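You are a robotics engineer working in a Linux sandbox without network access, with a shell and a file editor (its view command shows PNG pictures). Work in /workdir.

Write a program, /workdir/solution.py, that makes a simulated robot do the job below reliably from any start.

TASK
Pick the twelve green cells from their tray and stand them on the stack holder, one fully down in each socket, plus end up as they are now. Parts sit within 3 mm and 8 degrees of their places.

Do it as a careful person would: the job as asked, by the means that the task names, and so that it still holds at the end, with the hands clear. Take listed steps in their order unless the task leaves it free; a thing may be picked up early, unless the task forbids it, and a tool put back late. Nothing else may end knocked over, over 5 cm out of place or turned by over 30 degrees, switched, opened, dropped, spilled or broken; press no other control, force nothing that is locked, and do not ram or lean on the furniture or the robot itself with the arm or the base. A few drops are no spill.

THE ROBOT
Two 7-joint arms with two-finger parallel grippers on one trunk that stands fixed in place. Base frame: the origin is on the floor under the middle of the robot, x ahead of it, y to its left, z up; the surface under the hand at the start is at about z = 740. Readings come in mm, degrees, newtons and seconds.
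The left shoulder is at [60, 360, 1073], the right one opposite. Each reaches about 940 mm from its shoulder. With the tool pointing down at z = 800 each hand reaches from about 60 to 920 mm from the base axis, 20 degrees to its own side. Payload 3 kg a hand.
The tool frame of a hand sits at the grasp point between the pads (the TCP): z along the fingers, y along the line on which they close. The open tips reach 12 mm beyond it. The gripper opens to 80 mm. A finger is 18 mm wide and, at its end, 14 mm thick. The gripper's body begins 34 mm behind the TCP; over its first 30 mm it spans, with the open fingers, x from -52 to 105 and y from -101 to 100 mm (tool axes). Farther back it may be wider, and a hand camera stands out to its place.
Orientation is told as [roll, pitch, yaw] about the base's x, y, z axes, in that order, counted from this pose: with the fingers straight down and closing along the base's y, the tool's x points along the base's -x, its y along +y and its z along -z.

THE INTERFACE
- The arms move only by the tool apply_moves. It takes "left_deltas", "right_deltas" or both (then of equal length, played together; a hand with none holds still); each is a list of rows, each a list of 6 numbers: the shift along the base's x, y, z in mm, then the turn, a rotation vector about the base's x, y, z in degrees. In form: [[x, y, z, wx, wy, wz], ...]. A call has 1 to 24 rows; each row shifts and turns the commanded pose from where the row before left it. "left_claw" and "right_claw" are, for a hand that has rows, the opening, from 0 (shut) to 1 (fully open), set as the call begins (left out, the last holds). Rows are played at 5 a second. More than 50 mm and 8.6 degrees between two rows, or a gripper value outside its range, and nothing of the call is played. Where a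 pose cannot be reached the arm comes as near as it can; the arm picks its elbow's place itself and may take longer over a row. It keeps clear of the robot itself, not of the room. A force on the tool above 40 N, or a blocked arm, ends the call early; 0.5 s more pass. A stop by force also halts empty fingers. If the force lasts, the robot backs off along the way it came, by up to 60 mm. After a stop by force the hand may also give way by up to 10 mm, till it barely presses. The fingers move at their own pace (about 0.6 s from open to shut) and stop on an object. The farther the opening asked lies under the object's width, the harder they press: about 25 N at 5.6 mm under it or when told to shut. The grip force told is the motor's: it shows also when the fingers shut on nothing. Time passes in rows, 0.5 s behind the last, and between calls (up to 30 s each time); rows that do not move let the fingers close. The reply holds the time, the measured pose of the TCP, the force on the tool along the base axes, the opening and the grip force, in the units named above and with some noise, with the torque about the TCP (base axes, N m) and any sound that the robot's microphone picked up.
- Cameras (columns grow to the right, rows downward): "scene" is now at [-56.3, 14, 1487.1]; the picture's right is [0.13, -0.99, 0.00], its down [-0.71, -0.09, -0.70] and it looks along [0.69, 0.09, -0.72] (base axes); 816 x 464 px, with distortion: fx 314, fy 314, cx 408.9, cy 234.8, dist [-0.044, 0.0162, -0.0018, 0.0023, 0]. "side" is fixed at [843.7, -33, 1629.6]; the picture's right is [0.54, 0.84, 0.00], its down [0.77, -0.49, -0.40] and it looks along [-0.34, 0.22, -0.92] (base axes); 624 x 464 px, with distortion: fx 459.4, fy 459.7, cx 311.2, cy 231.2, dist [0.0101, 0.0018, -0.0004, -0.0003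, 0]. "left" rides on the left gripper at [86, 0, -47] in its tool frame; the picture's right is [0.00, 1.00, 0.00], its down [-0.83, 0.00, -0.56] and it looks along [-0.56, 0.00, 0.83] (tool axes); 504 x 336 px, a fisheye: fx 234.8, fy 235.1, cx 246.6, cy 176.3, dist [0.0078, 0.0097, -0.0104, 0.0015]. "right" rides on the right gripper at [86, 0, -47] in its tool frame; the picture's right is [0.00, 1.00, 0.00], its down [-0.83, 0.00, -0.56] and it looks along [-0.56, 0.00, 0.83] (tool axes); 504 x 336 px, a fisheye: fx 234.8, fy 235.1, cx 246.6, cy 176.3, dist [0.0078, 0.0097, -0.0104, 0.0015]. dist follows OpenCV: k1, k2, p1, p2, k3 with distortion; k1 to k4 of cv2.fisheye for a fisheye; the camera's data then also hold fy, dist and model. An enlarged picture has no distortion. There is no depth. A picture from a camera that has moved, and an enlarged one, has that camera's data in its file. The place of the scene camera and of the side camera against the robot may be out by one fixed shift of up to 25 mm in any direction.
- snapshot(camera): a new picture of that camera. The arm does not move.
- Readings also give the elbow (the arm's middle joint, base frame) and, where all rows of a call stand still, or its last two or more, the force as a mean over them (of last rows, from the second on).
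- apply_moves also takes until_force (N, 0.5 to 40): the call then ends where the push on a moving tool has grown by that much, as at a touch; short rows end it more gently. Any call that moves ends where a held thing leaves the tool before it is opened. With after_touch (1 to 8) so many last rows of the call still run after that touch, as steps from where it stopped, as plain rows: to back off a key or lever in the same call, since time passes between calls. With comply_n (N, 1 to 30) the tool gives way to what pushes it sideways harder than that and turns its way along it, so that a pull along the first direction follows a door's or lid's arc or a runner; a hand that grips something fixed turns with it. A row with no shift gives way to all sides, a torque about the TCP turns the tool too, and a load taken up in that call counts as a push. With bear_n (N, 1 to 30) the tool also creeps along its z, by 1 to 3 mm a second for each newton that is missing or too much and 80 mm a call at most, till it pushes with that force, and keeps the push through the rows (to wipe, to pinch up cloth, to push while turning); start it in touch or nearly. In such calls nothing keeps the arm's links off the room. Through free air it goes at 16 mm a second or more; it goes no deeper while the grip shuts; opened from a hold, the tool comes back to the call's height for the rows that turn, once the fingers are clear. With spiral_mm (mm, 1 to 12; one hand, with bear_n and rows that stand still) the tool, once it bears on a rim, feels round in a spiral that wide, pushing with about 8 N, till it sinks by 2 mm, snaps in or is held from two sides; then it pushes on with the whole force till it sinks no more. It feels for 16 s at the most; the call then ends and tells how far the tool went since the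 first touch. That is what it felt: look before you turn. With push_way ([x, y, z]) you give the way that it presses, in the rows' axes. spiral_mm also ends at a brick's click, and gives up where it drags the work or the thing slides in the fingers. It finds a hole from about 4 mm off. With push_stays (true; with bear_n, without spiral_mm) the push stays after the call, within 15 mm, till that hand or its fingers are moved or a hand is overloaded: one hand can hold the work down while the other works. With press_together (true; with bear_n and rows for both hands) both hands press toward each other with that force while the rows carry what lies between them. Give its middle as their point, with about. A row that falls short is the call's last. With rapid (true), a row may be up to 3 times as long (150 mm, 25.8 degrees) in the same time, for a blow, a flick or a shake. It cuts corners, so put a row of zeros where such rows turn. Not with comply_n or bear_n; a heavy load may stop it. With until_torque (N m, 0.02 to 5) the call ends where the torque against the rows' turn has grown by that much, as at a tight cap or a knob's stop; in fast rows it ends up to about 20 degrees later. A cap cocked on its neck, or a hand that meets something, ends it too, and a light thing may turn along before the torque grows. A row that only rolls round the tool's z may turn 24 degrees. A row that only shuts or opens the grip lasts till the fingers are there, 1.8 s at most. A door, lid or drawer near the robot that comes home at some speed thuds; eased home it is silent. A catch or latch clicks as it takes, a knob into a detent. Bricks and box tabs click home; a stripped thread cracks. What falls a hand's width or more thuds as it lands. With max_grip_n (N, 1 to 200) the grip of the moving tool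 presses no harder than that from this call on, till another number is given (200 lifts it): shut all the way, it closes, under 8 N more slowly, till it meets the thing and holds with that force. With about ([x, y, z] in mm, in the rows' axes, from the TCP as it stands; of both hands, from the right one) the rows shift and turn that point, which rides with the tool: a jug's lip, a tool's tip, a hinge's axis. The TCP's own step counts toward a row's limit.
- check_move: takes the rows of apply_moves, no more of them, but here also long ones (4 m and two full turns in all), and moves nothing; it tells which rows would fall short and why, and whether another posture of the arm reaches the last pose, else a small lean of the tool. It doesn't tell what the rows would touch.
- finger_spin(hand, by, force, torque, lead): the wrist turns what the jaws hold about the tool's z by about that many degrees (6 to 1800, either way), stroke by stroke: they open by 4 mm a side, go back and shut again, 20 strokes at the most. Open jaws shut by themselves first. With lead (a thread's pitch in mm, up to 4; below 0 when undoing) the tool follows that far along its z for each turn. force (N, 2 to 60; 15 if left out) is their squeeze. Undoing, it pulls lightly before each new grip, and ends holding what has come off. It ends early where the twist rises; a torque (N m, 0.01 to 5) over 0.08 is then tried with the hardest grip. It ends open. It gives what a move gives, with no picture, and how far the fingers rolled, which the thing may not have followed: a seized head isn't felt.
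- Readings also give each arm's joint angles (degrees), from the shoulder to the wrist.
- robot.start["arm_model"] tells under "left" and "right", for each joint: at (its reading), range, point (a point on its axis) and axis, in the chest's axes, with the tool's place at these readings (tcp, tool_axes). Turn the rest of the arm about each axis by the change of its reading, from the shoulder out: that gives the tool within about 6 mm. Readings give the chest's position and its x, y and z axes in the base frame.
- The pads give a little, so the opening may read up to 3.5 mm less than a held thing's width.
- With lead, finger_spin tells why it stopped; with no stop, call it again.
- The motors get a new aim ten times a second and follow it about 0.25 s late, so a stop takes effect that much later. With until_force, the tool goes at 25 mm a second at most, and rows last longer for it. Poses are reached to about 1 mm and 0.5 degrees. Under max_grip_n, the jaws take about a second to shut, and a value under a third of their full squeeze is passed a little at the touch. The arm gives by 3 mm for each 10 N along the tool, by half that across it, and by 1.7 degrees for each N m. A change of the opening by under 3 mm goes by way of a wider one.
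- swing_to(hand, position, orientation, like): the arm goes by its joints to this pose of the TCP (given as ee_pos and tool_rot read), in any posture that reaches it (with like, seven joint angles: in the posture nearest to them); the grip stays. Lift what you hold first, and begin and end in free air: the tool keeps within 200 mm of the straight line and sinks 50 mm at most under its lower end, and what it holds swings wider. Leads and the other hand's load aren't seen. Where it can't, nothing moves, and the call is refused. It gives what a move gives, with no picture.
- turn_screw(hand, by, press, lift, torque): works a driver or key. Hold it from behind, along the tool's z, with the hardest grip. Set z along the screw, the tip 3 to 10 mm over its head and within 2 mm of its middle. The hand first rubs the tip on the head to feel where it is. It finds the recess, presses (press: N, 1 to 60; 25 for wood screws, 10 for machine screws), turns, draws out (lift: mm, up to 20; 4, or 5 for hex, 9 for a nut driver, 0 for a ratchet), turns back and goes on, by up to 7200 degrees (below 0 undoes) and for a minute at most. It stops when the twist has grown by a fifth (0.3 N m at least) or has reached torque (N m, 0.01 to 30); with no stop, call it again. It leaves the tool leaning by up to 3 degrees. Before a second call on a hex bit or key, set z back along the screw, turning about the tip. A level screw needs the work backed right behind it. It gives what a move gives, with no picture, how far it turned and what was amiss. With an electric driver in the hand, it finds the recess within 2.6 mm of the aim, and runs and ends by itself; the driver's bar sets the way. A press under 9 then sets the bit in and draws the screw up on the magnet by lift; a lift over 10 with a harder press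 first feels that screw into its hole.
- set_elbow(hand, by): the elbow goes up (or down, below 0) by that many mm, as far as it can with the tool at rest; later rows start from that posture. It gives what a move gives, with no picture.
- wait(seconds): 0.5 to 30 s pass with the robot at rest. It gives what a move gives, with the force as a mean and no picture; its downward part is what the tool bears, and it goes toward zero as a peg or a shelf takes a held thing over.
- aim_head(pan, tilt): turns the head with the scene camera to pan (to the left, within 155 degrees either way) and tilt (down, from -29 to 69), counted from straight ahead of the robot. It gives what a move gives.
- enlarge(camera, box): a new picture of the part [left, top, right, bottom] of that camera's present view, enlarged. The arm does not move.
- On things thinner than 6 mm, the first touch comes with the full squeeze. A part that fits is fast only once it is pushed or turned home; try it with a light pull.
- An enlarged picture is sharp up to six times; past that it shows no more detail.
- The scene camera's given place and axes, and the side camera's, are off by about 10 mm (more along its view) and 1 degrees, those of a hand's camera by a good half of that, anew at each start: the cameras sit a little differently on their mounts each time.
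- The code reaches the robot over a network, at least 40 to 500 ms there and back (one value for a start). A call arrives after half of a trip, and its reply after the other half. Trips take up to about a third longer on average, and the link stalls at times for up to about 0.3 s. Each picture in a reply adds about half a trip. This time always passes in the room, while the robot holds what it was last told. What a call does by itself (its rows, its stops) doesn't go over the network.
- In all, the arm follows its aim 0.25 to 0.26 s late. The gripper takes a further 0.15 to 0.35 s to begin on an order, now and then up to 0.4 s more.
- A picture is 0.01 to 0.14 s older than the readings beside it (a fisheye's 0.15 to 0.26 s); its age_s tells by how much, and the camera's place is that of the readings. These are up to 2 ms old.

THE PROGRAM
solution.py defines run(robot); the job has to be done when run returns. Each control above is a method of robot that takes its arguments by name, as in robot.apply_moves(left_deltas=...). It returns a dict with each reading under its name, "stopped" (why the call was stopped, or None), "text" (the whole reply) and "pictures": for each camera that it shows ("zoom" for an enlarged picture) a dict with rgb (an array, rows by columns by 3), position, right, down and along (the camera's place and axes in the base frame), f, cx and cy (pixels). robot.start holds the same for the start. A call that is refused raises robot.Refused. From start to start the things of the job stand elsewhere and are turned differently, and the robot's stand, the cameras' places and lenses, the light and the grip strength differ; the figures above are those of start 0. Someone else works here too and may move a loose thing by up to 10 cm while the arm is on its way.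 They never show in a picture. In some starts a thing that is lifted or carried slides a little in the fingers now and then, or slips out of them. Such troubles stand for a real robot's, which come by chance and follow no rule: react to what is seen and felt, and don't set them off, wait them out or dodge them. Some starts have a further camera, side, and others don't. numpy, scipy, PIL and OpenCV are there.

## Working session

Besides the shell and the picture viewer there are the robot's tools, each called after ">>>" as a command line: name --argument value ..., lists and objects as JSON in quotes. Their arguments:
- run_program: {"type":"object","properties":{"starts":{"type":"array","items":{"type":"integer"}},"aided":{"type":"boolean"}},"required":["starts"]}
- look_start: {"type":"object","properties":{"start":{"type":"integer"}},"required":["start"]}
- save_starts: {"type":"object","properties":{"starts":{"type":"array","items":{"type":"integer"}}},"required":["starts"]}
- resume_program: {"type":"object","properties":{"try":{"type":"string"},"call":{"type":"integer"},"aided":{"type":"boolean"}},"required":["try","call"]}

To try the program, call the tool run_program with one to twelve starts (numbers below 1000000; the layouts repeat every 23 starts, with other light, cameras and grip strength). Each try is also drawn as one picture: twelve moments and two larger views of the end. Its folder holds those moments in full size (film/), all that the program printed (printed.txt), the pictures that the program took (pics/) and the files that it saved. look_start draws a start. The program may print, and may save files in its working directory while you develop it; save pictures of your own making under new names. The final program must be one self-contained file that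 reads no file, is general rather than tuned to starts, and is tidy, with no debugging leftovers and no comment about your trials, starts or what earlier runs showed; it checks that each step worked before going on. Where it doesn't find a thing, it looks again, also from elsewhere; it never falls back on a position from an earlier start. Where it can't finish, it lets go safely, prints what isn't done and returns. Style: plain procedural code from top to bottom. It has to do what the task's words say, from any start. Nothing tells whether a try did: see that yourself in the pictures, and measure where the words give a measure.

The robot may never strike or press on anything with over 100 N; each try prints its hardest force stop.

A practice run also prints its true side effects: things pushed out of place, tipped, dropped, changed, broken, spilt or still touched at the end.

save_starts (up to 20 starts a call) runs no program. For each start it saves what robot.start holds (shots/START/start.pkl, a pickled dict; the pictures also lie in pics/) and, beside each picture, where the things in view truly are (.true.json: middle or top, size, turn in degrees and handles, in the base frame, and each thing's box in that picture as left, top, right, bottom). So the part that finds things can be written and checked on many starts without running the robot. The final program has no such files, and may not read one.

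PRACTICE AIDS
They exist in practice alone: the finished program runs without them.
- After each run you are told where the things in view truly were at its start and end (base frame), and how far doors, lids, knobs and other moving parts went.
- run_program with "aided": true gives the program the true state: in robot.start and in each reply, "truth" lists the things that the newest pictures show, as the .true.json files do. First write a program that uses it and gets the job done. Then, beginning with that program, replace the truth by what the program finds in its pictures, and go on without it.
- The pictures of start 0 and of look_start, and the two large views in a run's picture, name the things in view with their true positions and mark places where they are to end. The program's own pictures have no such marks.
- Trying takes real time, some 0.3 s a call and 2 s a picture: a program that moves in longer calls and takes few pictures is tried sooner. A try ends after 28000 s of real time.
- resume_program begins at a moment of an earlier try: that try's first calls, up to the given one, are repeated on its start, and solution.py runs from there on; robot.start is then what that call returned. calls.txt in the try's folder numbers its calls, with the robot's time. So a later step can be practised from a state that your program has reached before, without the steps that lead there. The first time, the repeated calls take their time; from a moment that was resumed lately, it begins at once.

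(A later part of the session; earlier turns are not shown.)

>>> run_program --starts '[93,94,95,96,97,98,99,100,101,102,103,104]' --aided true

```text
start 93: the program ran to its end; ended at 563 s after 357 calls; force stops 0; side effects: none; picture: runs/022_start93/film.png
truly, at the start (base frame, mm): battery cell middle [734.0, 125.0, 772.0], turned 92.0 degrees; battery cell middle [517.0, -113.0, 772.0], turned 67.0 degrees; battery cell middle [725.0, -173.0, 772.0], turned -58.0 degrees; battery cell middle [855.0, -238.0, 772.0], turned -65.0 degrees; battery cell middle [684.0, 89.0, 772.0], turned 66.0 degrees; battery cell middle [581.0, -321.0, 772.0], turned 50.0 degrees; battery cell middle [592.0, -221.0, 772.0], turned 90.0 degrees; battery cell middle [500.0, -157.0, 772.0], turned -6.0 degrees; battery cell middle [880.0, -70.0, 772.0], turned 78.0 degrees; battery cell middle [536.0, -172.0, 772.0], turned -173.0 degrees; battery cell middle [633.0, -13.0, 772.0], turned -167.0 degrees; battery cell middle [839.0, -99.0, 772.0], turned 27.0 degrees; suction cup middle [768.0, -570.0, 830.0], turned -90.0 degrees; suction cup middle [768.0, -469.0, 770.0], turned -90.0 degrees; suction cup middle [768.0, -591.0, 830.0], turned -90.0 degrees; retaining plate middle [768.0, -629.0, 838.0], turned -90.0 degrees
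truly, at the end (base frame, mm): battery cell middle [756.0, -295.0, 788.0], turned 86.0 degrees; battery cell middle [738.0, -284.0, 788.0], turned 73.0 degrees; battery cell middle [720.0, -294.0, 788.0], turned -54.0 degrees; battery cell middle [756.0, -274.0, 788.0], turned 116.0 degrees; battery cell middle [738.0, -243.0, 788.0], turned 71.0 degrees; battery cell middle [720.0, -253.0, 788.0], turned 45.0 degrees; battery cell middle [720.0, -274.0, 788.0], turned 86.0 degrees; battery cell middle [738.0, -305.0, 788.0], turned -30.0 degrees; battery cell middle [756.0, -233.0, 788.0], turned 33.0 degrees; battery cell middle [720.0, -233.0, 788.0], turned -175.0 degrees; battery cell middle [738.0, -264.0, 788.0], turned -169.0 degrees; battery cell middle [756.0, -254.0, 788.0], turned -141.0 degrees; suction cup middle [768.0, -570.0, 830.0], turned -90.0 degrees; suction cup middle [768.0, -591.0, 830.0], turned -90.0 degrees; retaining plate middle [768.0, -629.0, 838.0], turned -90.0 degrees; torn suction cup middle [768.0, -667.0, 830.0], turned -90.0 degrees
calls 358 real s 618 cpu 25

start 94: the program ran to its end; ended at 554 s after 308 calls; force stops 0; side effects: none; picture: runs/022_start94/film.png
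truly, at the start (base frame, mm): battery cell middle [460.0, -42.0, 772.0], turned -96.0 degrees; battery cell middle [506.0, -19.0, 772.0], turned 4.0 degrees; battery cell middle [500.0, 155.0, 772.0], turned 111.0 degrees; battery cell middle [809.0, -159.0, 772.0], turned -47.0 degrees; battery cell middle [525.0, 27.0, 772.0], turned 63.0 degrees; battery cell middle [792.0, 172.0, 772.0], turned 19.0 degrees; battery cell middle [497.0, -102.0, 772.0], turned 129.0 degrees; battery cell middle [673.0, 121.0, 776.0], turned 165.0 degrees; battery cell middle [800.0, 97.0, 772.0], turned 126.0 degrees; battery cell middle [541.0, -114.0, 772.0], turned 13.0 degrees; battery cell middle [798.0, -81.0, 772.0], turned 95.0 degrees; battery cell middle [486.0, 85.0, 772.0], turned -150.0 degrees; suction cup middle [718.0, -470.0, 830.0], turned -90.0 degrees; suction cup middle [718.0, -491.0, 830.0], turned -90.0 degrees; retaining plate middle [718.0, -529.0, 838.0], turned -90.0 degrees; suction cup middle [718.0, -369.0, 770.0], turned -90.0 degrees
truly, at the end (base frame, mm): battery cell middle [688.0, -164.0, 788.0], turned -95.0 degrees; battery cell middle [688.0, -204.0, 788.0], turned -13.0 degrees; battery cell middle [706.0, -153.0, 788.0], turned 113.0 degrees; battery cell middle [670.0, -194.0, 788.0], turned -53.0 degrees; battery cell middle [688.0, -184.0, 788.0], turned 62.0 degrees; battery cell middle [706.0, -133.0, 788.0], turned 19.0 degrees; battery cell middle [670.0, -133.0, 788.0], turned 130.0 degrees; battery cell middle [688.0, -143.0, 788.0], turned 167.0 degrees; battery cell middle [706.0, -174.0, 788.0], turned 119.0 degrees; battery cell middle [670.0, -154.0, 788.0], turned 11.0 degrees; battery cell middle [670.0, -174.0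, 788.0], turned 95.0 degrees; battery cell middle [706.0, -194.0, 788.0], turned -147.0 degrees; retaining plate middle [718.0, -529.0, 838.0], turned -90.0 degrees; torn suction cup middle [718.0, -567.0, 830.0], turned -90.0 degrees; suction cup middle [718.0, -587.0, 830.0], turned -90.0 degrees; suction cup middle [718.0, -491.0, 830.0], turned -90.0 degrees
calls 309 real s 585 cpu 19

start 95: the program ran to its end; ended at 572 s after 336 calls; force stops 0; side effects: none; picture: runs/022_start95/film.png
truly, at the start (base frame, mm): battery cell middle [454.0, -28.0, 772.0], turned 82.0 degrees; battery cell middle [507.0, -29.0, 772.0], turned -148.0 degrees; battery cell middle [759.0, 178.0, 772.0], turned 51.0 degrees; battery cell middle [892.0, -68.0, 772.0], turned -17.0 degrees; battery cell middle [562.0, 171.0, 772.0], turned -123.0 degrees; battery cell middle [495.0, 59.0, 772.0], turned -91.0 degrees; battery cell middle [598.0, -227.0, 772.0], turned 28.0 degrees; battery cell middle [810.0, 88.0, 772.0], turned 129.0 degrees; battery cell middle [531.0, -185.0, 772.0], turned 104.0 degrees; battery cell middle [590.0, -184.0, 772.0], turned 125.0 degrees; battery cell middle [480.0, -122.0, 772.0], turned -89.0 degrees; battery cell middle [637.0, -134.0, 772.0], turned 50.0 degrees; cell tray middle [688.0, -9.0, 752.0], turned -90.0 degrees; suction cup middle [718.0, -419.0, 770.0], turned -90.0 degrees; suction cup middle [718.0, -520.0, 830.0], turned -90.0 degrees; suction cup middle [718.0, -541.0, 830.0], turned -90.0 degrees
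truly, at the end (base frame, mm): battery cell middle [688.0, -193.0, 788.0], turned 83.0 degrees; battery cell middle [688.0, -234.0, 788.0], turned -146.0 degrees; battery cell middle [706.0, -224.0, 788.0], turned 32.0 degrees; battery cell middle [706.0, -183.0, 788.0], turned -21.0 degrees; battery cell middle [706.0, -203.0, 788.0], turned -117.0 degrees; battery cell middle [706.0, -245.0, 788.0], turned -95.0 degrees; battery cell middle [670.0, -244.0, 788.0], turned 74.0 degrees; battery cell middle [688.0, -214.0, 788.0], turned -20.0 degrees; battery cell middle [670.0, -183.0, 788.0], turned 104.0 degrees; battery cell middle [670.0, -203.0, 788.0], turned 125.0 degrees; battery cell middle [688.0, -254.0, 788.0], turned -89.0 degrees; battery cell middle [670.0, -224.0, 788.0], turned 48.0 degrees; retaining plate middle [718.0, -579.0, 838.0], turned -90.0 degrees; suction cup middle [718.0, -541.0, 830.0], turned -90.0 degrees; suction cup middle [718.0, -520.0, 830.0], turned -90.0 degrees; torn suction cup middle [718.0, -617.0, 830.0], turned -90.0 degrees
calls 337 real s 598 cpu 18

start 96: the program ran to its end; ended at 547 s after 331 calls; force stops 0; side effects: none; picture: runs/022_start96/film.png
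truly, at the start (base frame, mm): battery cell middle [469.0, -13.0, 772.0], turned 28.0 degrees; battery cell middle [548.0, -83.0, 772.0], turned 138.0 degrees; battery cell middle [901.0, 128.0, 772.0], turned -159.0 degrees; battery cell middle [876.0, -56.0, 772.0], turned 33.0 degrees; battery cell middle [514.0, 86.0, 772.0], turned -108.0 degrees; battery cell middle [597.0, -40.0, 772.0], turned 158.0 degrees; battery cell middle [474.0, 142.0, 772.0], turned -45.0 degrees; battery cell middle [805.0, -142.0, 772.0], turned -72.0 degrees; battery cell middle [567.0, 51.0, 772.0], turned -115.0 degrees; battery cell middle [593.0, 178.0, 772.0], turned -34.0 degrees; battery cell middle [468.0, 104.0, 772.0], turned 88.0 degrees; battery cell middle [746.0, 238.0, 772.0], turned 122.0 degrees; suction cup middle [718.0, -319.0, 770.0], turned -90.0 degrees; suction cup middle [718.0, -420.0, 830.0], turned -90.0 degrees; suction cup middle [718.0, -441.0, 830.0], turned -90.0 degrees; retaining plate middle [718.0, -479.0, 838.0], turned -90.0 degrees
truly, at the end (base frame, mm): battery cell middle [688.0, -134.0, 788.0], turned 28.0 degrees; battery cell middle [670.0, -83.0, 788.0], turned 139.0 degrees; battery cell middle [670.0, -104.0, 788.0], turned -93.0 degrees; battery cell middle [706.0, -82.0, 788.0], turned 23.0 degrees; battery cell middle [688.0, -113.0, 788.0], turned -113.0 degrees; battery cell middle [670.0, -124.0, 788.0], turned 153.0 degrees; battery cell middle [706.0, -103.0, 788.0], turned -45.0 degrees; battery cell middle [670.0, -144.0, 788.0], turned -68.0 degrees; battery cell middle [688.0, -154.0, 788.0], turned -114.0 degrees; battery cell middle [706.0, -144.0, 788.0], turned -29.0 degrees; battery cell middle [706.0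, -124.0, 788.0], turned 30.0 degrees; battery cell middle [688.0, -93.0, 788.0], turned 156.0 degrees; suction cup middle [718.0, -537.0, 830.0], turned -90.0 degrees; torn suction cup middle [718.0, -517.0, 830.0], turned -90.0 degrees; retaining plate middle [718.0, -479.0, 838.0], turned -90.0 degrees; suction cup middle [718.0, -441.0, 830.0], turned -90.0 degrees
calls 332 real s 584 cpu 20

start 97: the program ran to its end; ended at 744 s after 451 calls; force stops 0; side effects: none; picture: runs/022_start97/film.png
truly, at the start (base frame, mm): battery cell middle [467.0, 45.0, 772.0], turned -42.0 degrees; battery cell middle [580.0, -32.0, 772.0], turned 119.0 degrees; battery cell middle [445.0, 91.0, 772.0], turned 164.0 degrees; battery cell middle [552.0, 119.0, 772.0], turned -118.0 degrees; battery cell middle [872.0, 61.0, 772.0], turned 82.0 degrees; battery cell middle [797.0, -2.0, 772.0], turned 135.0 degrees; battery cell middle [573.0, 231.0, 772.0], turned -44.0 degrees; battery cell middle [625.0, -31.0, 772.0], turned 65.0 degrees; battery cell middle [587.0, -70.0, 772.0], turned 83.0 degrees; battery cell middle [767.0, 278.0, 772.0], turned -133.0 degrees; battery cell middle [549.0, 190.0, 772.0], turned 177.0 degrees; battery cell middle [823.0, -95.0, 772.0], turned 108.0 degrees; suction cup middle [718.0, -319.0, 770.0], turned -90.0 degrees; suction cup middle [718.0, -420.0, 830.0], turned -90.0 degrees; cell tray middle [688.0, 91.0, 752.0], turned -90.0 degrees; suction cup middle [718.0, -441.0, 830.0], turned -90.0 degrees
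truly, at the end (base frame, mm): battery cell middle [688.0, -134.0, 788.0], turned -26.0 degrees; battery cell middle [670.0, -83.0, 788.0], turned 113.0 degrees; battery cell middle [688.0, -94.0, 788.0], turned 167.0 degrees; battery cell middle [688.0, -113.0, 788.0], turned -43.0 degrees; battery cell middle [670.0, -103.0, 788.0], turned 122.0 degrees; battery cell middle [706.0, -83.0, 788.0], turned -66.0 degrees; battery cell middle [706.0, -124.0, 788.0], turned -43.0 degrees; battery cell middle [670.0, -144.0, 788.0], turned 65.0 degrees; battery cell middle [670.0, -124.0, 788.0], turned 136.0 degrees; battery cell middle [688.0, -155.0, 788.0], turned -159.0 degrees; battery cell middle [706.0, -144.0, 788.0], turned 158.0 degrees; battery cell middle [706.0, -103.0, 788.0], turned -101.0 degrees; suction cup middle [718.0, -537.0, 830.0], turned -90.0 degrees; torn suction cup middle [718.0, -517.0, 830.0], turned -90.0 degrees; retaining plate middle [718.0, -479.0, 838.0], turned -90.0 degrees; suction cup middle [718.0, -441.0, 830.0], turned -90.0 degrees
calls 452 real s 761 cpu 29

start 98: the program ran to its end; ended at 572 s after 359 calls; force stops 0; side effects: none; picture: runs/022_start98/film.png
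truly, at the start (base frame, mm): battery cell middle [861.0, -3.0, 772.0], turned -70.0 degrees; battery cell middle [726.0, 123.0, 772.0], turned -90.0 degrees; battery cell middle [467.0, 9.0, 772.0], turned 86.0 degrees; battery cell middle [561.0, 50.0, 772.0], turned -27.0 degrees; battery cell middle [572.0, -232.0, 772.0], turned -59.0 degrees; battery cell middle [500.0, -203.0, 772.0], turned -100.0 degrees; battery cell middle [810.0, 4.0, 772.0], turned -116.0 degrees; battery cell middle [803.0, -88.0, 772.0], turned -60.0 degrees; battery cell middle [546.0, -126.0, 772.0], turned -133.0 degrees; battery cell middle [667.0, 134.0, 772.0], turned 150.0 degrees; battery cell middle [817.0, -178.0, 772.0], turned -38.0 degrees; battery cell middle [555.0, 129.0, 772.0], turned 37.0 degrees; suction cup middle [718.0, -419.0, 770.0], turned -90.0 degrees; suction cup middle [718.0, -520.0, 830.0], turned -90.0 degrees; suction cup middle [718.0, -541.0, 830.0], turned -90.0 degrees; retaining plate middle [718.0, -579.0, 838.0], turned -90.0 degrees
truly, at the end (base frame, mm): battery cell middle [706.0, -183.0, 788.0], turned -64.0 degrees; battery cell middle [688.0, -234.0, 788.0], turned -68.0 degrees; battery cell middle [688.0, -193.0, 788.0], turned 85.0 degrees; battery cell middle [688.0, -213.0, 788.0], turned -26.0 degrees; battery cell middle [670.0, -244.0, 788.0], turned -62.0 degrees; battery cell middle [670.0, -183.0, 788.0], turned -100.0 degrees; battery cell middle [688.0, -255.0, 788.0], turned -138.0 degrees; battery cell middle [706.0, -203.0, 788.0], turned -59.0 degrees; battery cell middle [670.0, -203.0, 788.0], turned -129.0 degrees; battery cell middle [706.0, -244.0, 788.0], turned 154.0 degrees; battery cell middle [670.0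, -224.0, 788.0], turned -41.0 degrees; battery cell middle [706.0, -224.0, 788.0], turned 33.0 degrees; retaining plate middle [718.0, -579.0, 838.0], turned -90.0 degrees; suction cup middle [718.0, -541.0, 830.0], turned -90.0 degrees; suction cup middle [718.0, -520.0, 830.0], turned -90.0 degrees; torn suction cup middle [718.0, -617.0, 830.0], turned -90.0 degrees
calls 360 real s 629 cpu 22

start 99: the program ran to its end; ended at 571 s after 361 calls; force stops 0; side effects: none; picture: runs/022_start99/film.png
truly, at the start (base frame, mm): battery cell middle [457.0, 74.0, 772.0], turned 171.0 degrees; battery cell middle [904.0, 47.0, 772.0], turned 65.0 degrees; battery cell middle [555.0, -60.0, 772.0], turned 143.0 degrees; battery cell middle [724.0, 156.0, 772.0], turned -176.0 degrees; battery cell middle [516.0, 20.0, 772.0], turned -83.0 degrees; battery cell middle [542.0, 180.0, 772.0], turned -68.0 degrees; battery cell middle [862.0, -211.0, 772.0], turned 115.0 degrees; battery cell middle [549.0, -275.0, 772.0], turned 101.0 degrees; battery cell middle [805.0, -144.0, 772.0], turned -60.0 degrees; battery cell middle [774.0, 30.0, 772.0], turned -31.0 degrees; battery cell middle [756.0, -148.0, 772.0], turned 5.0 degrees; battery cell middle [542.0, -171.0, 772.0], turned 84.0 degrees; suction cup middle [718.0, -419.0, 770.0], turned -90.0 degrees; suction cup middle [718.0, -520.0, 830.0], turned -90.0 degrees; suction cup middle [718.0, -541.0, 830.0], turned -90.0 degrees; cell tray middle [692.0, 8.0, 752.0], turned -91.0 degrees
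truly, at the end (base frame, mm): battery cell middle [706.0, -224.0, 788.0], turned 174.0 degrees; battery cell middle [688.0, -235.0, 788.0], turned 127.0 degrees; battery cell middle [688.0, -254.0, 788.0], turned 141.0 degrees; battery cell middle [688.0, -214.0, 788.0], turned 162.0 degrees; battery cell middle [688.0, -193.0, 788.0], turned -83.0 degrees; battery cell middle [706.0, -204.0, 788.0], turned -67.0 degrees; battery cell middle [706.0, -183.0, 788.0], turned 101.0 degrees; battery cell middle [670.0, -204.0, 788.0], turned 102.0 degrees; battery cell middle [670.0, -224.0, 788.0], turned -57.0 degrees; battery cell middle [706.0, -244.0, 788.0], turned -38.0 degrees; battery cell middle [670.0, -244.0, 788.0], turned 8.0 degrees; battery cell middle [670.0, -183.0, 788.0], turned 83.0 degrees; retaining plate middle [718.0, -579.0, 838.0], turned -90.0 degrees; suction cup middle [718.0, -541.0, 830.0], turned -90.0 degrees; suction cup middle [718.0, -520.0, 830.0], turned -90.0 degrees; torn suction cup middle [718.0, -617.0, 830.0], turned -90.0 degrees
calls 362 real s 619 cpu 21

start 100: the program ran to its end; ended at 884 s after 431 calls; force stops 0; side effects: none; picture: runs/022_start100/film.png
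truly, at the start (base frame, mm): battery cell middle [531.0, -70.0, 772.0], turned 41.0 degrees; battery cell middle [812.0, 56.0, 772.0], turned 112.0 degrees; battery cell middle [541.0, 205.0, 772.0], turned 177.0 degrees; battery cell middle [531.0, 72.0, 772.0], turned -126.0 degrees; battery cell middle [549.0, -22.0, 772.0], turned -9.0 degrees; battery cell middle [774.0, 274.0, 772.0], turned -73.0 degrees; battery cell middle [763.0, 323.0, 772.0], turned 121.0 degrees; battery cell middle [825.0, 139.0, 772.0], turned 103.0 degrees; battery cell middle [915.0, 103.0, 772.0], turned -132.0 degrees; battery cell middle [497.0, 8.0, 772.0], turned 5.0 degrees; battery cell middle [496.0, 134.0, 772.0], turned -92.0 degrees; battery cell middle [704.0, 125.0, 776.0], turned 25.0 degrees; cell tray middle [688.0, 141.0, 752.0], turned -90.0 degrees; suction cup middle [718.0, -269.0, 770.0], turned -90.0 degrees; suction cup middle [718.0, -370.0, 830.0], turned -90.0 degrees; suction cup middle [718.0, -391.0, 830.0], turned -90.0 degrees
truly, at the end (base frame, mm): battery cell middle [670.0, -74.0, 788.0], turned 41.0 degrees; battery cell middle [670.0, -53.0, 788.0], turned -51.0 degrees; battery cell middle [706.0, -74.0, 788.0], turned 176.0 degrees; battery cell middle [688.0, -84.0, 788.0], turned -129.0 degrees; battery cell middle [670.0, -95.0, 788.0], turned -28.0 degrees; battery cell middle [706.0, -33.0, 788.0], turned -85.0 degrees; battery cell middle [706.0, -54.0, 788.0], turned -13.0 degrees; battery cell middle [670.0, -33.0, 788.0], turned 119.0 degrees; battery cell middle [688.0, -64.0, 788.0], turned -74.0 degrees; battery cell middle [688.0, -105.0, 788.0], turned 6.0 degrees; battery cell middle [706.0, -94.0, 788.0], turned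 -89.0 degrees; battery cell middle [688.0, -44.0, 788.0], turned 11.0 degrees; suction cup middle [718.0, -487.0, 830.0], turned -90.0 degrees; torn suction cup middle [718.0, -467.0, 830.0], turned -90.0 degrees; retaining plate middle [718.0, -429.0, 838.0], turned -90.0 degrees; suction cup middle [718.0, -391.0, 830.0], turned -90.0 degrees
calls 432 real s 820 cpu 32

start 101: the program ran to its end; ended at 678 s after 361 calls; force stops 0; side effects: none; picture: runs/022_start101/film.png
truly, at the start (base frame, mm): battery cell middle [516.0, -208.0, 772.0], turned -151.0 degrees; battery cell middle [809.0, 69.0, 772.0], turned 83.0 degrees; battery cell middle [696.0, -132.0, 772.0], turned 128.0 degrees; battery cell middle [776.0, -169.0, 772.0], turned -109.0 degrees; battery cell middle [851.0, -3.0, 772.0], turned -44.0 degrees; battery cell middle [691.0, 156.0, 772.0], turned -1.0 degrees; battery cell middle [638.0, 173.0, 772.0], turned -176.0 degrees; battery cell middle [479.0, -114.0, 772.0], turned 72.0 degrees; battery cell middle [525.0, 109.0, 772.0], turned 92.0 degrees; battery cell middle [499.0, 52.0, 772.0], turned 70.0 degrees; battery cell middle [519.0, -168.0, 772.0], turned -26.0 degrees; battery cell middle [775.0, 143.0, 772.0], turned -169.0 degrees; cell tray middle [688.0, -9.0, 752.0], turned -90.0 degrees; suction cup middle [718.0, -419.0, 770.0], turned -90.0 degrees
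truly, at the end (base frame, mm): battery cell middle [670.0, -204.0, 788.0], turned 151.0 degrees; battery cell middle [688.0, -234.0, 788.0], turned -74.0 degrees; battery cell middle [670.0, -244.0, 788.0], turned 129.0 degrees; battery cell middle [670.0, -224.0, 788.0], turned -116.0 degrees; battery cell middle [706.0, -183.0, 788.0], turned -92.0 degrees; battery cell middle [706.0, -203.0, 788.0], turned -4.0 degrees; battery cell middle [706.0, -244.0, 788.0], turned 172.0 degrees; battery cell middle [688.0, -254.0, 788.0], turned 73.0 degrees; battery cell middle [688.0, -193.0, 788.0], turned 97.0 degrees; battery cell middle [688.0, -214.0, 788.0], turned 67.0 degrees; battery cell middle [670.0, -183.0, 788.0], turned -26.0 degrees; battery cell middle [706.0, -224.0, 788.0], turned -179.0 degrees; retaining plate middle [718.0, -579.0, 838.0], turned -90.0 degrees; suction cup middle [718.0, -541.0, 830.0], turned -90.0 degrees; suction cup middle [718.0, -520.0, 830.0], turned -90.0 degrees; torn suction cup middle [718.0, -617.0, 830.0], turned -90.0 degrees
calls 362 real s 672 cpu 23

start 102: the program ran to its end; ended at 508 s after 324 calls; force stops 0; side effects: none; picture: runs/022_start102/film.png
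truly, at the start (base frame, mm): battery cell middle [889.0, 180.0, 772.0], turned -60.0 degrees; battery cell middle [843.0, 277.0, 772.0], turned 81.0 degrees; battery cell middle [808.0, -131.0, 772.0], turned -82.0 degrees; battery cell middle [472.0, 115.0, 772.0], turned 144.0 degrees; battery cell middle [532.0, 124.0, 772.0], turned -41.0 degrees; battery cell middle [463.0, -74.0, 772.0], turned 163.0 degrees; battery cell middle [548.0, -136.0, 772.0], turned -178.0 degrees; battery cell middle [522.0, -51.0, 772.0], turned -117.0 degrees; battery cell middle [849.0, 43.0, 772.0], turned 136.0 degrees; battery cell middle [533.0, 209.0, 772.0], turned -165.0 degrees; battery cell middle [488.0, 20.0, 772.0], turned 115.0 degrees; battery cell middle [531.0, 30.0, 772.0], turned -178.0 degrees; cell tray middle [688.0, 91.0, 752.0], turned -90.0 degrees; suction cup middle [718.0, -319.0, 770.0], turned -90.0 degrees; suction cup middle [718.0, -420.0, 830.0], turned -90.0 degrees; suction cup middle [718.0, -441.0, 830.0], turned -90.0 degrees
truly, at the end (base frame, mm): battery cell middle [706.0, -103.0, 788.0], turned -73.0 degrees; battery cell middle [706.0, -83.0, 788.0], turned 66.0 degrees; battery cell middle [670.0, -144.0, 788.0], turned -79.0 degrees; battery cell middle [706.0, -144.0, 788.0], turned 145.0 degrees; battery cell middle [688.0, -93.0, 788.0], turned -39.0 degrees; battery cell middle [688.0, -134.0, 788.0], turned 170.0 degrees; battery cell middle [670.0, -124.0, 788.0], turned 178.0 degrees; battery cell middle [670.0, -83.0, 788.0], turned -120.0 degrees; battery cell middle [670.0, -104.0, 788.0], turned 151.0 degrees; battery cell middle [706.0, -124.0, 788.0], turned -165.0 degrees; battery cell middle [688.0, -114.0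, 788.0], turned 114.0 degrees; battery cell middle [688.0, -155.0, 788.0], turned -177.0 degrees; suction cup middle [718.0, -537.0, 830.0], turned -90.0 degrees; torn suction cup middle [718.0, -517.0, 830.0], turned -90.0 degrees; retaining plate middle [718.0, -479.0, 838.0], turned -90.0 degrees; suction cup middle [718.0, -441.0, 830.0], turned -90.0 degrees
calls 325 real s 570 cpu 20

start 103: the program ran to its end; ended at 815 s after 495 calls; force stops 0; side effects: none; picture: runs/022_start103/film.png
truly, at the start (base frame, mm): battery cell middle [912.0, -240.0, 772.0], turned -68.0 degrees; battery cell middle [743.0, 97.0, 772.0], turned -159.0 degrees; battery cell middle [789.0, 29.0, 772.0], turned -50.0 degrees; battery cell middle [845.0, -137.0, 772.0], turned 169.0 degrees; battery cell middle [491.0, -43.0, 772.0], turned 31.0 degrees; battery cell middle [489.0, -217.0, 772.0], turned -141.0 degrees; battery cell middle [549.0, -170.0, 772.0], turned -150.0 degrees; battery cell middle [686.0, 106.0, 772.0], turned 156.0 degrees; battery cell middle [518.0, -93.0, 772.0], turned 54.0 degrees; battery cell middle [645.0, -184.0, 772.0], turned -45.0 degrees; battery cell middle [837.0, -182.0, 772.0], turned -123.0 degrees; battery cell middle [565.0, -248.0, 772.0], turned 83.0 degrees; suction cup middle [718.0, -570.0, 830.0], turned -90.0 degrees; suction cup middle [718.0, -591.0, 830.0], turned -90.0 degrees; suction cup middle [718.0, -469.0, 770.0], turned -90.0 degrees; cell tray middle [688.0, -59.0, 752.0], turned -90.0 degrees
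truly, at the end (base frame, mm): battery cell middle [706.0, -233.0, 788.0], turned -76.0 degrees; battery cell middle [706.0, -294.0, 788.0], turned 153.0 degrees; battery cell middle [688.0, -263.0, 788.0], turned 100.0 degrees; battery cell middle [706.0, -253.0, 788.0], turned -19.0 degrees; battery cell middle [688.0, -284.0, 788.0], turned 36.0 degrees; battery cell middle [670.0, -233.0, 788.0], turned -139.0 degrees; battery cell middle [670.0, -274.0, 788.0], turned -151.0 degrees; battery cell middle [688.0, -243.0, 788.0], turned 156.0 degrees; battery cell middle [688.0, -304.0, 788.0], turned 53.0 degrees; battery cell middle [670.0, -294.0, 788.0], turned -41.0 degrees; battery cell middle [706.0, -274.0, 788.0], turned -31.0 degrees; battery cell middle [670.0, -253.0, 788.0], turned -119.0 degrees; suction cup middle [718.0, -570.0, 830.0], turned -90.0 degrees; suction cup middle [718.0, -591.0, 830.0], turned -90.0 degrees; retaining plate middle [718.0, -629.0, 838.0], turned -90.0 degrees; torn suction cup middle [718.0, -667.0, 830.0], turned -90.0 degrees
calls 496 real s 879 cpu 36

start 104: the program ran to its end; ended at 1007 s after 538 calls; force stops 0; side effects: none; picture: runs/022_start104/film.png
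truly, at the start (base frame, mm): battery cell middle [489.0, 109.0, 772.0], turned 122.0 degrees; battery cell middle [818.0, 92.0, 772.0], turned -30.0 degrees; battery cell middle [675.0, 280.0, 772.0], turned -154.0 degrees; battery cell middle [509.0, 6.0, 772.0], turned 23.0 degrees; battery cell middle [810.0, -69.0, 772.0], turned -177.0 degrees; battery cell middle [537.0, -97.0, 772.0], turned 150.0 degrees; battery cell middle [569.0, 116.0, 772.0], turned -58.0 degrees; battery cell middle [532.0, -38.0, 772.0], turned -169.0 degrees; battery cell middle [558.0, 185.0, 772.0], turned -87.0 degrees; battery cell middle [468.0, 152.0, 772.0], turned -56.0 degrees; battery cell middle [815.0, 234.0, 772.0], turned -74.0 degrees; battery cell middle [739.0, 255.0, 772.0], turned -173.0 degrees; suction cup middle [718.0, -319.0, 770.0], turned -90.0 degrees; suction cup middle [718.0, -420.0, 830.0], turned -90.0 degrees; suction cup middle [718.0, -441.0, 830.0], turned -90.0 degrees; retaining plate middle [718.0, -479.0, 838.0], turned -90.0 degrees
truly, at the end (base frame, mm): battery cell middle [670.0, -145.0, 788.0], turned 66.0 degrees; battery cell middle [706.0, -124.0, 788.0], turned -45.0 degrees; battery cell middle [706.0, -104.0, 788.0], turned -159.0 degrees; battery cell middle [670.0, -83.0, 788.0], turned 25.0 degrees; battery cell middle [706.0, -83.0, 788.0], turned -33.0 degrees; battery cell middle [670.0, -124.0, 788.0], turned 151.0 degrees; battery cell middle [688.0, -155.0, 788.0], turned 64.0 degrees; battery cell middle [670.0, -104.0, 788.0], turned -152.0 degrees; battery cell middle [688.0, -93.0, 788.0], turned -85.0 degrees; battery cell middle [706.0, -145.0, 788.0], turned -58.0 degrees; battery cell middle [688.0,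 -134.0, 788.0], turned -52.0 degrees; battery cell middle [688.0, -114.0, 788.0], turned -136.0 degrees; suction cup middle [718.0, -537.0, 830.0], turned -90.0 degrees; torn suction cup middle [718.0, -517.0, 830.0], turned -90.0 degrees; retaining plate middle [718.0, -479.0, 838.0], turned -90.0 degrees; suction cup middle [718.0, -441.0, 830.0], turned -90.0 degrees
calls 539 real s 979 cpu 45
```

```bash
cd /workdir && python3 rep.py 022 10 | head -150
```

```text
== 022_start93 {'put': 4, 'straight': 9, 't': '558.2', 'n': 12, '1.5': 3}
#239 take right stand [ 855.8 -237.6 804.7] fit [ 1.1 -0.7 2.5] 0.76 [ 0. 10. 189.] 0.0
== 022_start94 {'put': 2, 'straight': 9, 't': '548.0', 'n': 12, '1.5': 3}
#188 held [ 0.6 -0. 4.4] change [0. 0. 2.6] [0.2 0.2 0. ] 0.91
#221 take right insert [675.2 120.5 804. ] fit [-4.3 0.6 5.9] 0.69 [ 0. 0. -2.] 0.0
== 022_start95 {'put': 3, '1.5': 6, 't': '566.7', 'n': 12, 'straight': 6}
#103 unwound right [ -4. -20. 4. 145. 2. 55. -1.] [ 480.1 -360. 1040.3 0.1 0.1 0.2] None
== 022_start96 {'put': 3, 'straight': 10, 't': '541.6', 'n': 12, '1.5': 2}

== 022_start97 {'put': 4, 'straight': 8, 't': '738.8', 'n': 12, '1.5': 4}
#45 take left stand [871.8 61.4 805.1] fit [-0.4 -0.5 3.4] 0.68 [ 0. 35. -180.] 0.0
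#52 held [ 5.7 -0. -9.8] change [-3.3 -0.1 2.1] [-0.5 -0.1 -0.4] 0.95
#65 take left stand [767.3 277.1 805.1] fit [-1.2 0.2 2.5] 0.86 [ 0. 0. 43.] 0.0
#71 held [ 1. -0. -7.3] change [-2.5 -0. 1.3] [-0.5 -0. 0. ] 0.92
#192 [call 192 apply_moves stopped: row 7 (right hand): the held thing left the tool; ]
#192 not done row 7 (right hand): the held thing left the tool;  0.0 [579. 68. 900. 0. -0. 3.]
#194 seated 5 t 322.1
#206 study [531.6 151.8 748.6] [-0.43 0.9 0.02] 0.82 [array([0.33, 0.29, 0.41]), array([0.02, 0.02, 0. ], dtype=float32)]
#211 take left lay [517.5 181. 749.4] fit [-0.2 -0.1 0.4] 0.73 [ 0. 30. -154.] 0.4
#222 put lay [ 500. -100. 749.1] [ -0. 30. -136.] off by [-0.5 0.9 0.3]
== 022_start98 {'put': 4, 'straight': 9, 't': '567.6', 'n': 12, '2.5': 1, '1.5': 2}
#190 take right insert [539.8 -19.9 804.5] fit [-1.2 -0.1 2. ] 0.6 [0. 0. 5.] 0.1
#210 take right insert [560.1 49.9 804.5] fit [-0.9 0.4 2.7] 0.76 [ 0. 0. -1.] 0.0
#305 take right insert [ 558.9 -160.3 804.5] fit [-1.4 0.6 2.5] 0.78 [0. 0. 2.] 0.0
#332 held [ 6.6 0. -9.5] change [-2.5 0.8 1.2] [-0.4 0.2 -0.3] 0.92
== 022_start99 {'put': 3, 'straight': 6, 't': '566.4', 'n': 12, '2.5': 3, '1.5': 3}
#76 put stand [ 500. -100. 771.8] [ -2. 42. -138.] off by [ 0.4 0.8 -2.5]
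== 022_start100 {'put': 5, '1.5': 4, 't': '877.2', 'n': 12, 'straight': 8}
#66 take left stand [706.9 124.1 805. ] fit [-3.9 1.4 4.5] 0.74 [ 0. 0. -20.] 0.0
#102 take left stand [915.6 103.9 805. ] fit [-0.5 -0.3 0.6] 0.59 [ 0. 42. -197.] 0.0
#144 [call 144 apply_moves stopped: row 7 (left hand): the held thing left the tool; ]
#144 not done row 7 (left hand): the held thing left the tool;  0.0 [706. 309. 908. 0. -1. -6.]
#155 study [797. 318.9 748.6] [ 1. -0.08 -0. ] 0.97 [array([0.21, 0.35, 0.26], dtype=float32), array([-0.02, -0.22, -0.01])]
#159 take left lay [829.4 316.2 748.6] fit [-0.2 0.1 0.7] 0.93 [ 0. 0. -185.] 0.0
#170 put lay [800. 360. 749.] [ -0. -0. -45.] off by [0.2 1.2 0.3]
#181 study [795.7 357.3 748.9] [-0.71 0.71 -0. ] 0.98 [array([0.38, 0.49, 0.38]), array([-0. , -0.02, 0.01], dtype=float32)]
#185 take left stand [772.7 380.3 748.8] fit [0.2 0.2 0.3] 0.98 [ 0. -17. -45.] 0.0
#195 put stand [480. 260. 772.5] [ 0. 74. 47.] off by [-0.6 -0.1 -0.7]
== 022_start101 {'put': 4, '2.5': 2, 't': '671.8', 'n': 12, '1.5': 4, 'straight': 6}

== 022_start102 {'put': 2, 'straight': 10, 't': '503.0', 'n': 12, '1.5': 2}
#57 put stand [ 560. -240. 771.] [ -1. 20. -186.] off by [0.3 0.8 2.8]
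#81 unwound left [-11. -20. 11. 145. 4. 55. -4.] [ 480.1 360.1 1038.6 0. -0.2 0. ] None
== 022_start103 {'1.5': 7, 't': '810.2', 'n': 12, '2.5': 4, 'put': 3, 'straight': 1}
#47 take left stand [789.9 25.4 804.9] fit [-1.5 1.8 -4.3] 0.94 [ 0. 10. -195.] 0.0
#52 [call 52 apply_moves stopped: row 8 (left hand): the held thing left the tool; ]
#52 not done row 8 (left hand): the held thing left the tool;  0.0 [ 724. 59. 907. -0. 11. -195.]
#62 take left stand [742.2 98.2 804.9] fit [ 2.2 -0.2 -4.4] 0.91 [ 0. 0. -21.] 0.0
#72 put stand [620. 120. 772.4] [ 0. 0. -68.] off by [ 0.7 -0.5 -4. ]
#81 take left stand [792. 30.6 804.9] fit [-0.7 0.2 -3.6] 0.82 [ 0. 10. -174.] 0.0
#90 put stand [540. 60. 772.4] [ 1. 11. -32.] off by [-0. -1.1 -4.2]
#122 [call 122 apply_moves stopped: row 8 (right hand): the held thing left the tool; ]
#122 not done row 8 (right hand): the held thing left the tool;  0.0 [ 638. -262. 904. 0. 0. 1.]
#124 seated 1 t 210.9
== 022_start104 {'put': 6, 'straight': 6, 't': '1001.3', 'n': 12, '1.5': 4, '2.5': 2}
#58 [call 58 apply_moves stopped: row 1 (left hand): the held thing left the tool; ]
#60 put stand [540. 60. 772.4] [-0. 10. 13.] off by [ 0.5 0.5 -7.9]
#60 not done None 0.0 [539. 60. 787. -0. 10. 13.]
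#71 study [543.9 94.3 749.2] [-0.17 -0.99 -0.02] 0.9 [array([-0., 0., -0.]), array([0.28, 0.37, 0.3 ], dtype=float32)]
#71 not taken left (array([549., 126., 750.]), array([0.2, 1. , 0. ]))
#101 study [544. 94.2 749. ] [0.18 0.98 0. ] 1.0 [array([0.34, 0.36, 0.32], dtype=float32), array([-0.01, -0. , 0. ])]
#101 not taken left (array([550., 126., 749.]), array([0.2, 1. , 0. ]))
#104 unwound right [-11. -20. 10. 144. 4. 56. -3.] [ 480.4 -360. 1039.9 -0.3 0.2 0.1] None
#132 study [544. 94.4 749.4] [ 0.18 0.98 -0.01] 1.0 [array([0.36, 0.37, 0.34], dtype=float32), array([-0.02, 0.01, -0. ])]
#136 take left lay [549.9 126.4 749.1] fit [-0.2 0. 0.2] 1.0 [ 0. 15. -100.] 0.0
```

```bash
cd /workdir && cat src/a_head.py src/b_camera.py src/c_holder.py
```

```text
"""Stand the twelve green cells, plus end up, in the sockets of the stack holder.

The sockets lie so close together that no finger fits between two cells. Each
cell is therefore held by its top few millimetres, felt into its socket and let
go just before the fingertips meet its neighbours. Cells that the inserting
hand cannot take from straight above (far away, or lying) are first stood on a
free spot of the table.

Lengths are in mm, angles in degrees, forces in N. A pose is x, y, z, roll,
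pitch, yaw of a hand's TCP; its yaw is counted on, not wrapped.
"""
from functools import lru_cache
from itertools import islice, product
from types import SimpleNamespace

import cv2
import numpy as np
from scipy.ndimage import distance_transform_edt, gaussian_filter1d, map_coordinates
from scipy.optimize import least_squares
from scipy.spatial.transform import Rotation

# The parts.
CELL_RADIUS = 9.0
CELL_LENGTH = 65.0
GROOVE_RADIUS = 7.4         # the dark line inside the white ring of the plus end
BEVEL = 0.5                 # how far short of its ends a cell's green side stops
SOCKET_RADIUS = 9.5
SOCKET_DEPTH = 14.0
HOLDER_HEIGHT = 30.0
SOCKETS = np.array([[18.0 * row, 20.5 * (place - (1.75 if row == 0 else 1.25)), 0.0]
                    for row in (-1, 0, 1) for place in range(4)])
TABLE_GUESS = 740.0

# The robot.
SIDE = {"left": 1, "right": -1}
TOOL_DOWN = np.diag([-1.0, 1.0, -1.0])
UP = np.array([0.0, 0.0, 1.0])
TIP = 12.3                  # from the TCP to the fingertips
FULL_OPENING = 80.0
WRIST_BACK, WRIST_ASIDE = 207.0, 88.0
WRIST_REACH = (215.0, 716.0)

# The work.
CARRY_HEIGHT = 165.0        # of the TCP over the table
TOP_GRIP = 8.0              # how much of a cell the fingers cover to insert it
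ELBOW_ROOM = 160.0          # the hand needs this much room round a lying cell
RAISING_PITCH = -17.0       # of the hand as it takes a lying cell to stand it up
RAISING_GRIP = 13.0         # how far from the plus end it takes it
TRIES = 4                   # at one cell in one place
OPEN_TO_TAKE = 34.0
OPEN_TO_LEAVE = 25.0
LOW_THINGS = 32.0           # height taken for the tray and the holder
TALL_THINGS = 130.0         # and for anything else on the table
FLOOR_STEP = 5.0            # of the map of the bare table


# ---------------------------------------------------------------- geometry

def unit(vector):
    return vector / np.linalg.norm(vector, axis=-1, keepdims=True)


def heading(angle):
    """Level unit vectors at these angles from the base's x."""
    angle = np.radians(angle)
    return np.stack([np.cos(angle), np.sin(angle), 0 * angle], -1)


def bearing(vector):
    return np.degrees(np.arctan2(vector[1], vector[0]))


def gap(a, b):
    """Distance as seen from above."""
    return np.linalg.norm(np.asarray(a)[..., :2] - np.asarray(b)[..., :2], axis=-1)


def tool_axes(angles):
    return Rotation.from_euler("xyz", angles, degrees=True).as_matrix() @ TOOL_DOWN


def socket_places(holder):
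    """Middles of the socket mouths, for a holder given as x, y, z, yaw."""
    return holder[:3] + Rotation.from_euler("z", holder[3], degrees=True).apply(SOCKETS)


# ---------------------------------------------------------------- pictures

def make_view(picture, position, angles):
    """A hand camera's picture as colour cues, and the tool pose it was taken from.

    Colours are judged against the green mat, which takes out the camera's colour cast."""
    rgb = np.asarray(picture["rgb"], np.float32)
    red, green, blue = cv2.split(cv2.GaussianBlur(rgb, (0, 0), 0.6) + 8)
    mat = (red < 0.88 * green) & (blue > 0.65 * green) & (green > 50)
    redness, blueness = (tint / (np.median(tint[mat]) if mat.mean() > 0.03 else usual)
                         for tint, usual in ((red / green, 0.75), (blue / green, 0.87)))
    light = green / max(np.median(green), 60)
    return SimpleNamespace(
        tcp=np.array(position), axes=tool_axes(angles),
        focal=np.array([picture["f"], picture.get("fy", picture["f"])]),
        centre=np.array([picture["cx"], picture["cy"]]),
        fisheye=picture["dist"] if picture.get("model") == "fisheye" else None,
        light=np.log(green), grey=light, chroma=light * (1 - blue / green),
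        white=np.log(light * (redness + blueness) / 2) + np.clip(1.5 * np.log(redness * blueness), 0, 0.33),
        lime=np.clip((0.91 - blueness) / 0.29, 0, 1) * np.clip((1.24 - redness) / 0.1, 0, 1),
        bare=(abs(blueness - 1) < 0.15) & (abs(redness - 1) < 0.13) & (green > 40))


def place_camera(view, mount):
    """Give a view its camera's place and axes, from the camera's mount on the tool."""
    view.eye = view.tcp + view.axes @ mount[0]
    view.look = view.axes @ mount[1]
    return view


def fisheye_stretch(view, angle):
    return 1 + sum(k * angle ** (2 * n + 2) for n, k in enumerate(view.fisheye))


def project(view, points):
    local = (points - view.eye) @ view.look
    if view.fisheye is None:
        flat = local[..., :2] / np.maximum(local[..., 2:], 1e-3)
    else:
        radius = np.linalg.norm(local[..., :2], axis=-1, keepdims=True) + 1e-9
        angle = np.minimum(np.arctan2(radius, local[..., 2:]), 1.4)
        flat = local[..., :2] / radius * angle * fisheye_stretch(view, angle)
    return view.centre + view.focal * flat


def sample(view, image, points, outside=np.nan):
    """Values of one of the view's cue images where these points of the room show."""
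    pixels = project(view, points)
    return map_coordinates(np.asarray(image, np.float32), [pixels[..., 1], pixels[..., 0]],
                           order=1, cval=outside)


def level_grid(middle, half, step, z):
    """Points of a level square; the first index runs along x, the second along y."""
    span = np.arange(-half, half + step / 2, step)
    x, y = np.meshgrid(middle[0] + span, middle[1] + span, indexing="ij")
    return np.dstack([x, y, np.full_like(x, z)])


def in_clear_view(view, points, slant=50):
    """Which points show well: not too slanted, off the picture's edge, not behind a finger.

    A lower slant limit also keeps farther from the edge and the fingers."""
    ray = points - view.eye
    along_tool = ray @ view.axes
    size = np.array(view.light.shape[::-1])
    pixels = abs(project(view, points) - size / 2) + 1.5 * (60 - slant)
    return ((gap(points, view.eye) < -ray[..., 2] * np.tan(np.radians(slant)))
            & (-along_tool[..., 0] < along_tool[..., 2] * np.tan(np.radians(slant - 3)))
            & (pixels < size / 2 - 4).all(-1) & (np.linalg.norm(pixels, axis=-1) < size[0] / 2))


def edge_offsets(view, image, starts, ways, reach, least):
    """Where a cue falls most sharply along short lines through starts, and which lines had that."""
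    steps = np.linspace(-reach, reach, 61)
    profile = sample(view, image, starts[:, None] + steps[:, None] * ways[:, None])
    seen = np.isfinite(profile).all(1)
    spacing = steps[1] - steps[0]
    fall = -gaussian_filter1d(np.nan_to_num(profile), 0.3 / spacing, axis=1, order=1) / spacing
    best = fall[:, 1:-1].argmax(1) + 1
    before, peak, after = (fall[np.arange(len(best)), best + k] for k in (-1, 0, 1))
    found = seen & (peak > least) & (peak >= before) & (peak >= after)
    return steps[best] + spacing * (after - before) / (2 * (2 * peak - before - after) + 1e-9), found


def off_centre(view, sights, centre, normal):
    """How far from a circle's centre sight lines meet the circle's plane."""
    rays = sights @ view.look.T
    length = ((centre - view.eye) @ normal) / (rays @ normal)
    return np.linalg.norm(view.eye + rays * length[:, None] - centre, axis=1)


# ---------------------------------------------------------------- seeing the holder

def match_holder(view, middle, half, step, z, yaws):
    """Best match of the socket pattern near a place: its score and x, y, z, yaw."""
    grid = level_grid(middle, half, step, z)
    image = np.exp(sample(view, view.light, grid, outside=4.5) / 2)
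    patch = level_grid((0, 0), 54, step, 0)
    rim = len(patch) // 2
    best = (-1.0, None)
    for yaw in yaws:
        holes = gap(patch[:, :, None], socket_places(np.array([0, 0, 0, yaw]))).min(2)
        face = (abs(patch @ heading(yaw)) < 30) & (abs(patch @ heading(yaw + 90)) < 48)
        pattern = np.clip((holes - SOCKET_RADIUS) / 3 + 0.5, 0, 1)
        pattern = (face * (pattern - pattern[face].mean())).astype(np.float32)
        weight = (face / face.sum()).astype(np.float32)
        mean, square, product = (cv2.matchTemplate(a, b, cv2.TM_CCORR) for a, b in
                                 ((image, weight), (image ** 2, weight), (image, pattern)))
        spread = np.sqrt(np.maximum(square - mean ** 2, 0) + 0.3)
        score = product / (spread * face.sum() * pattern[face].std())
        i, j = np.unravel_index(score.argmax(), score.shape)
        if score[i, j] > best[0]:
            best = (score[i, j], np.r_[grid[i + rim, j + rim], yaw])
    return best


def socket_edges(view, holder, reach):
    """Sight lines to the rims of the sockets, and the socket that each belongs to."""
    index = np.repeat(np.arange(len(SOCKETS)), 24)
    ways = heading(np.arange(len(index)) * 15.0)
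    starts = socket_places(holder)[index] + SOCKET_RADIUS * ways
    offset, found = edge_offsets(view, -view.light, starts, ways, reach, 0.4)
    sights = unit((starts + offset[:, None] * ways - view.eye) @ view.look)
    return sights[found], index[found]


def shifted_mount(mount, change):
    turn = Rotation.from_rotvec(change[3:6], degrees=True).as_matrix()
    return mount[0] + change[:3], turn @ mount[1]


def fit_mount(views, mount, holder, holder_known):
    """Fit the camera's mount, and the holder's pose unless known, to the socket rims.

    Gives both and the share of all rim points that agree with them."""
    def unpack(x):
        return shifted_mount(mount, x), holder + x[6:10]

    def misfit(x):
        trial_mount, trial_holder = unpack(x)
        places = socket_places(trial_holder)
        errors = [off_centre(place_camera(view, trial_mount), sights, places[index], UP)
                  - SOCKET_RADIUS - x[10] for view, (sights, index) in zip(views, edges)]
        return np.concatenate(errors + [x * stiffness])

    stiffness = np.array([0.01] * 3 + [0.1] * 3 + [100 if holder_known else 0.001] * 4 + [1])
    edges = [socket_edges(place_camera(view, mount), view.holder, 3.0) for view in views]
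    x = np.zeros(11)
    for loss, scale in (("soft_l1", 1.0), ("cauchy", 0.2), ("cauchy", 0.2)):
        x = least_squares(misfit, x, loss=loss, f_scale=scale).x
        new_mount, new_holder = unpack(x)
        edges = [socket_edges(place_camera(view, new_mount), new_holder, 1.5) for view in views]
    agreeing = np.sum(abs(misfit(x)[:-len(x)]) < 0.5) / (len(views) * len(SOCKETS) * 24)
    return new_mount, new_holder, agreeing
```

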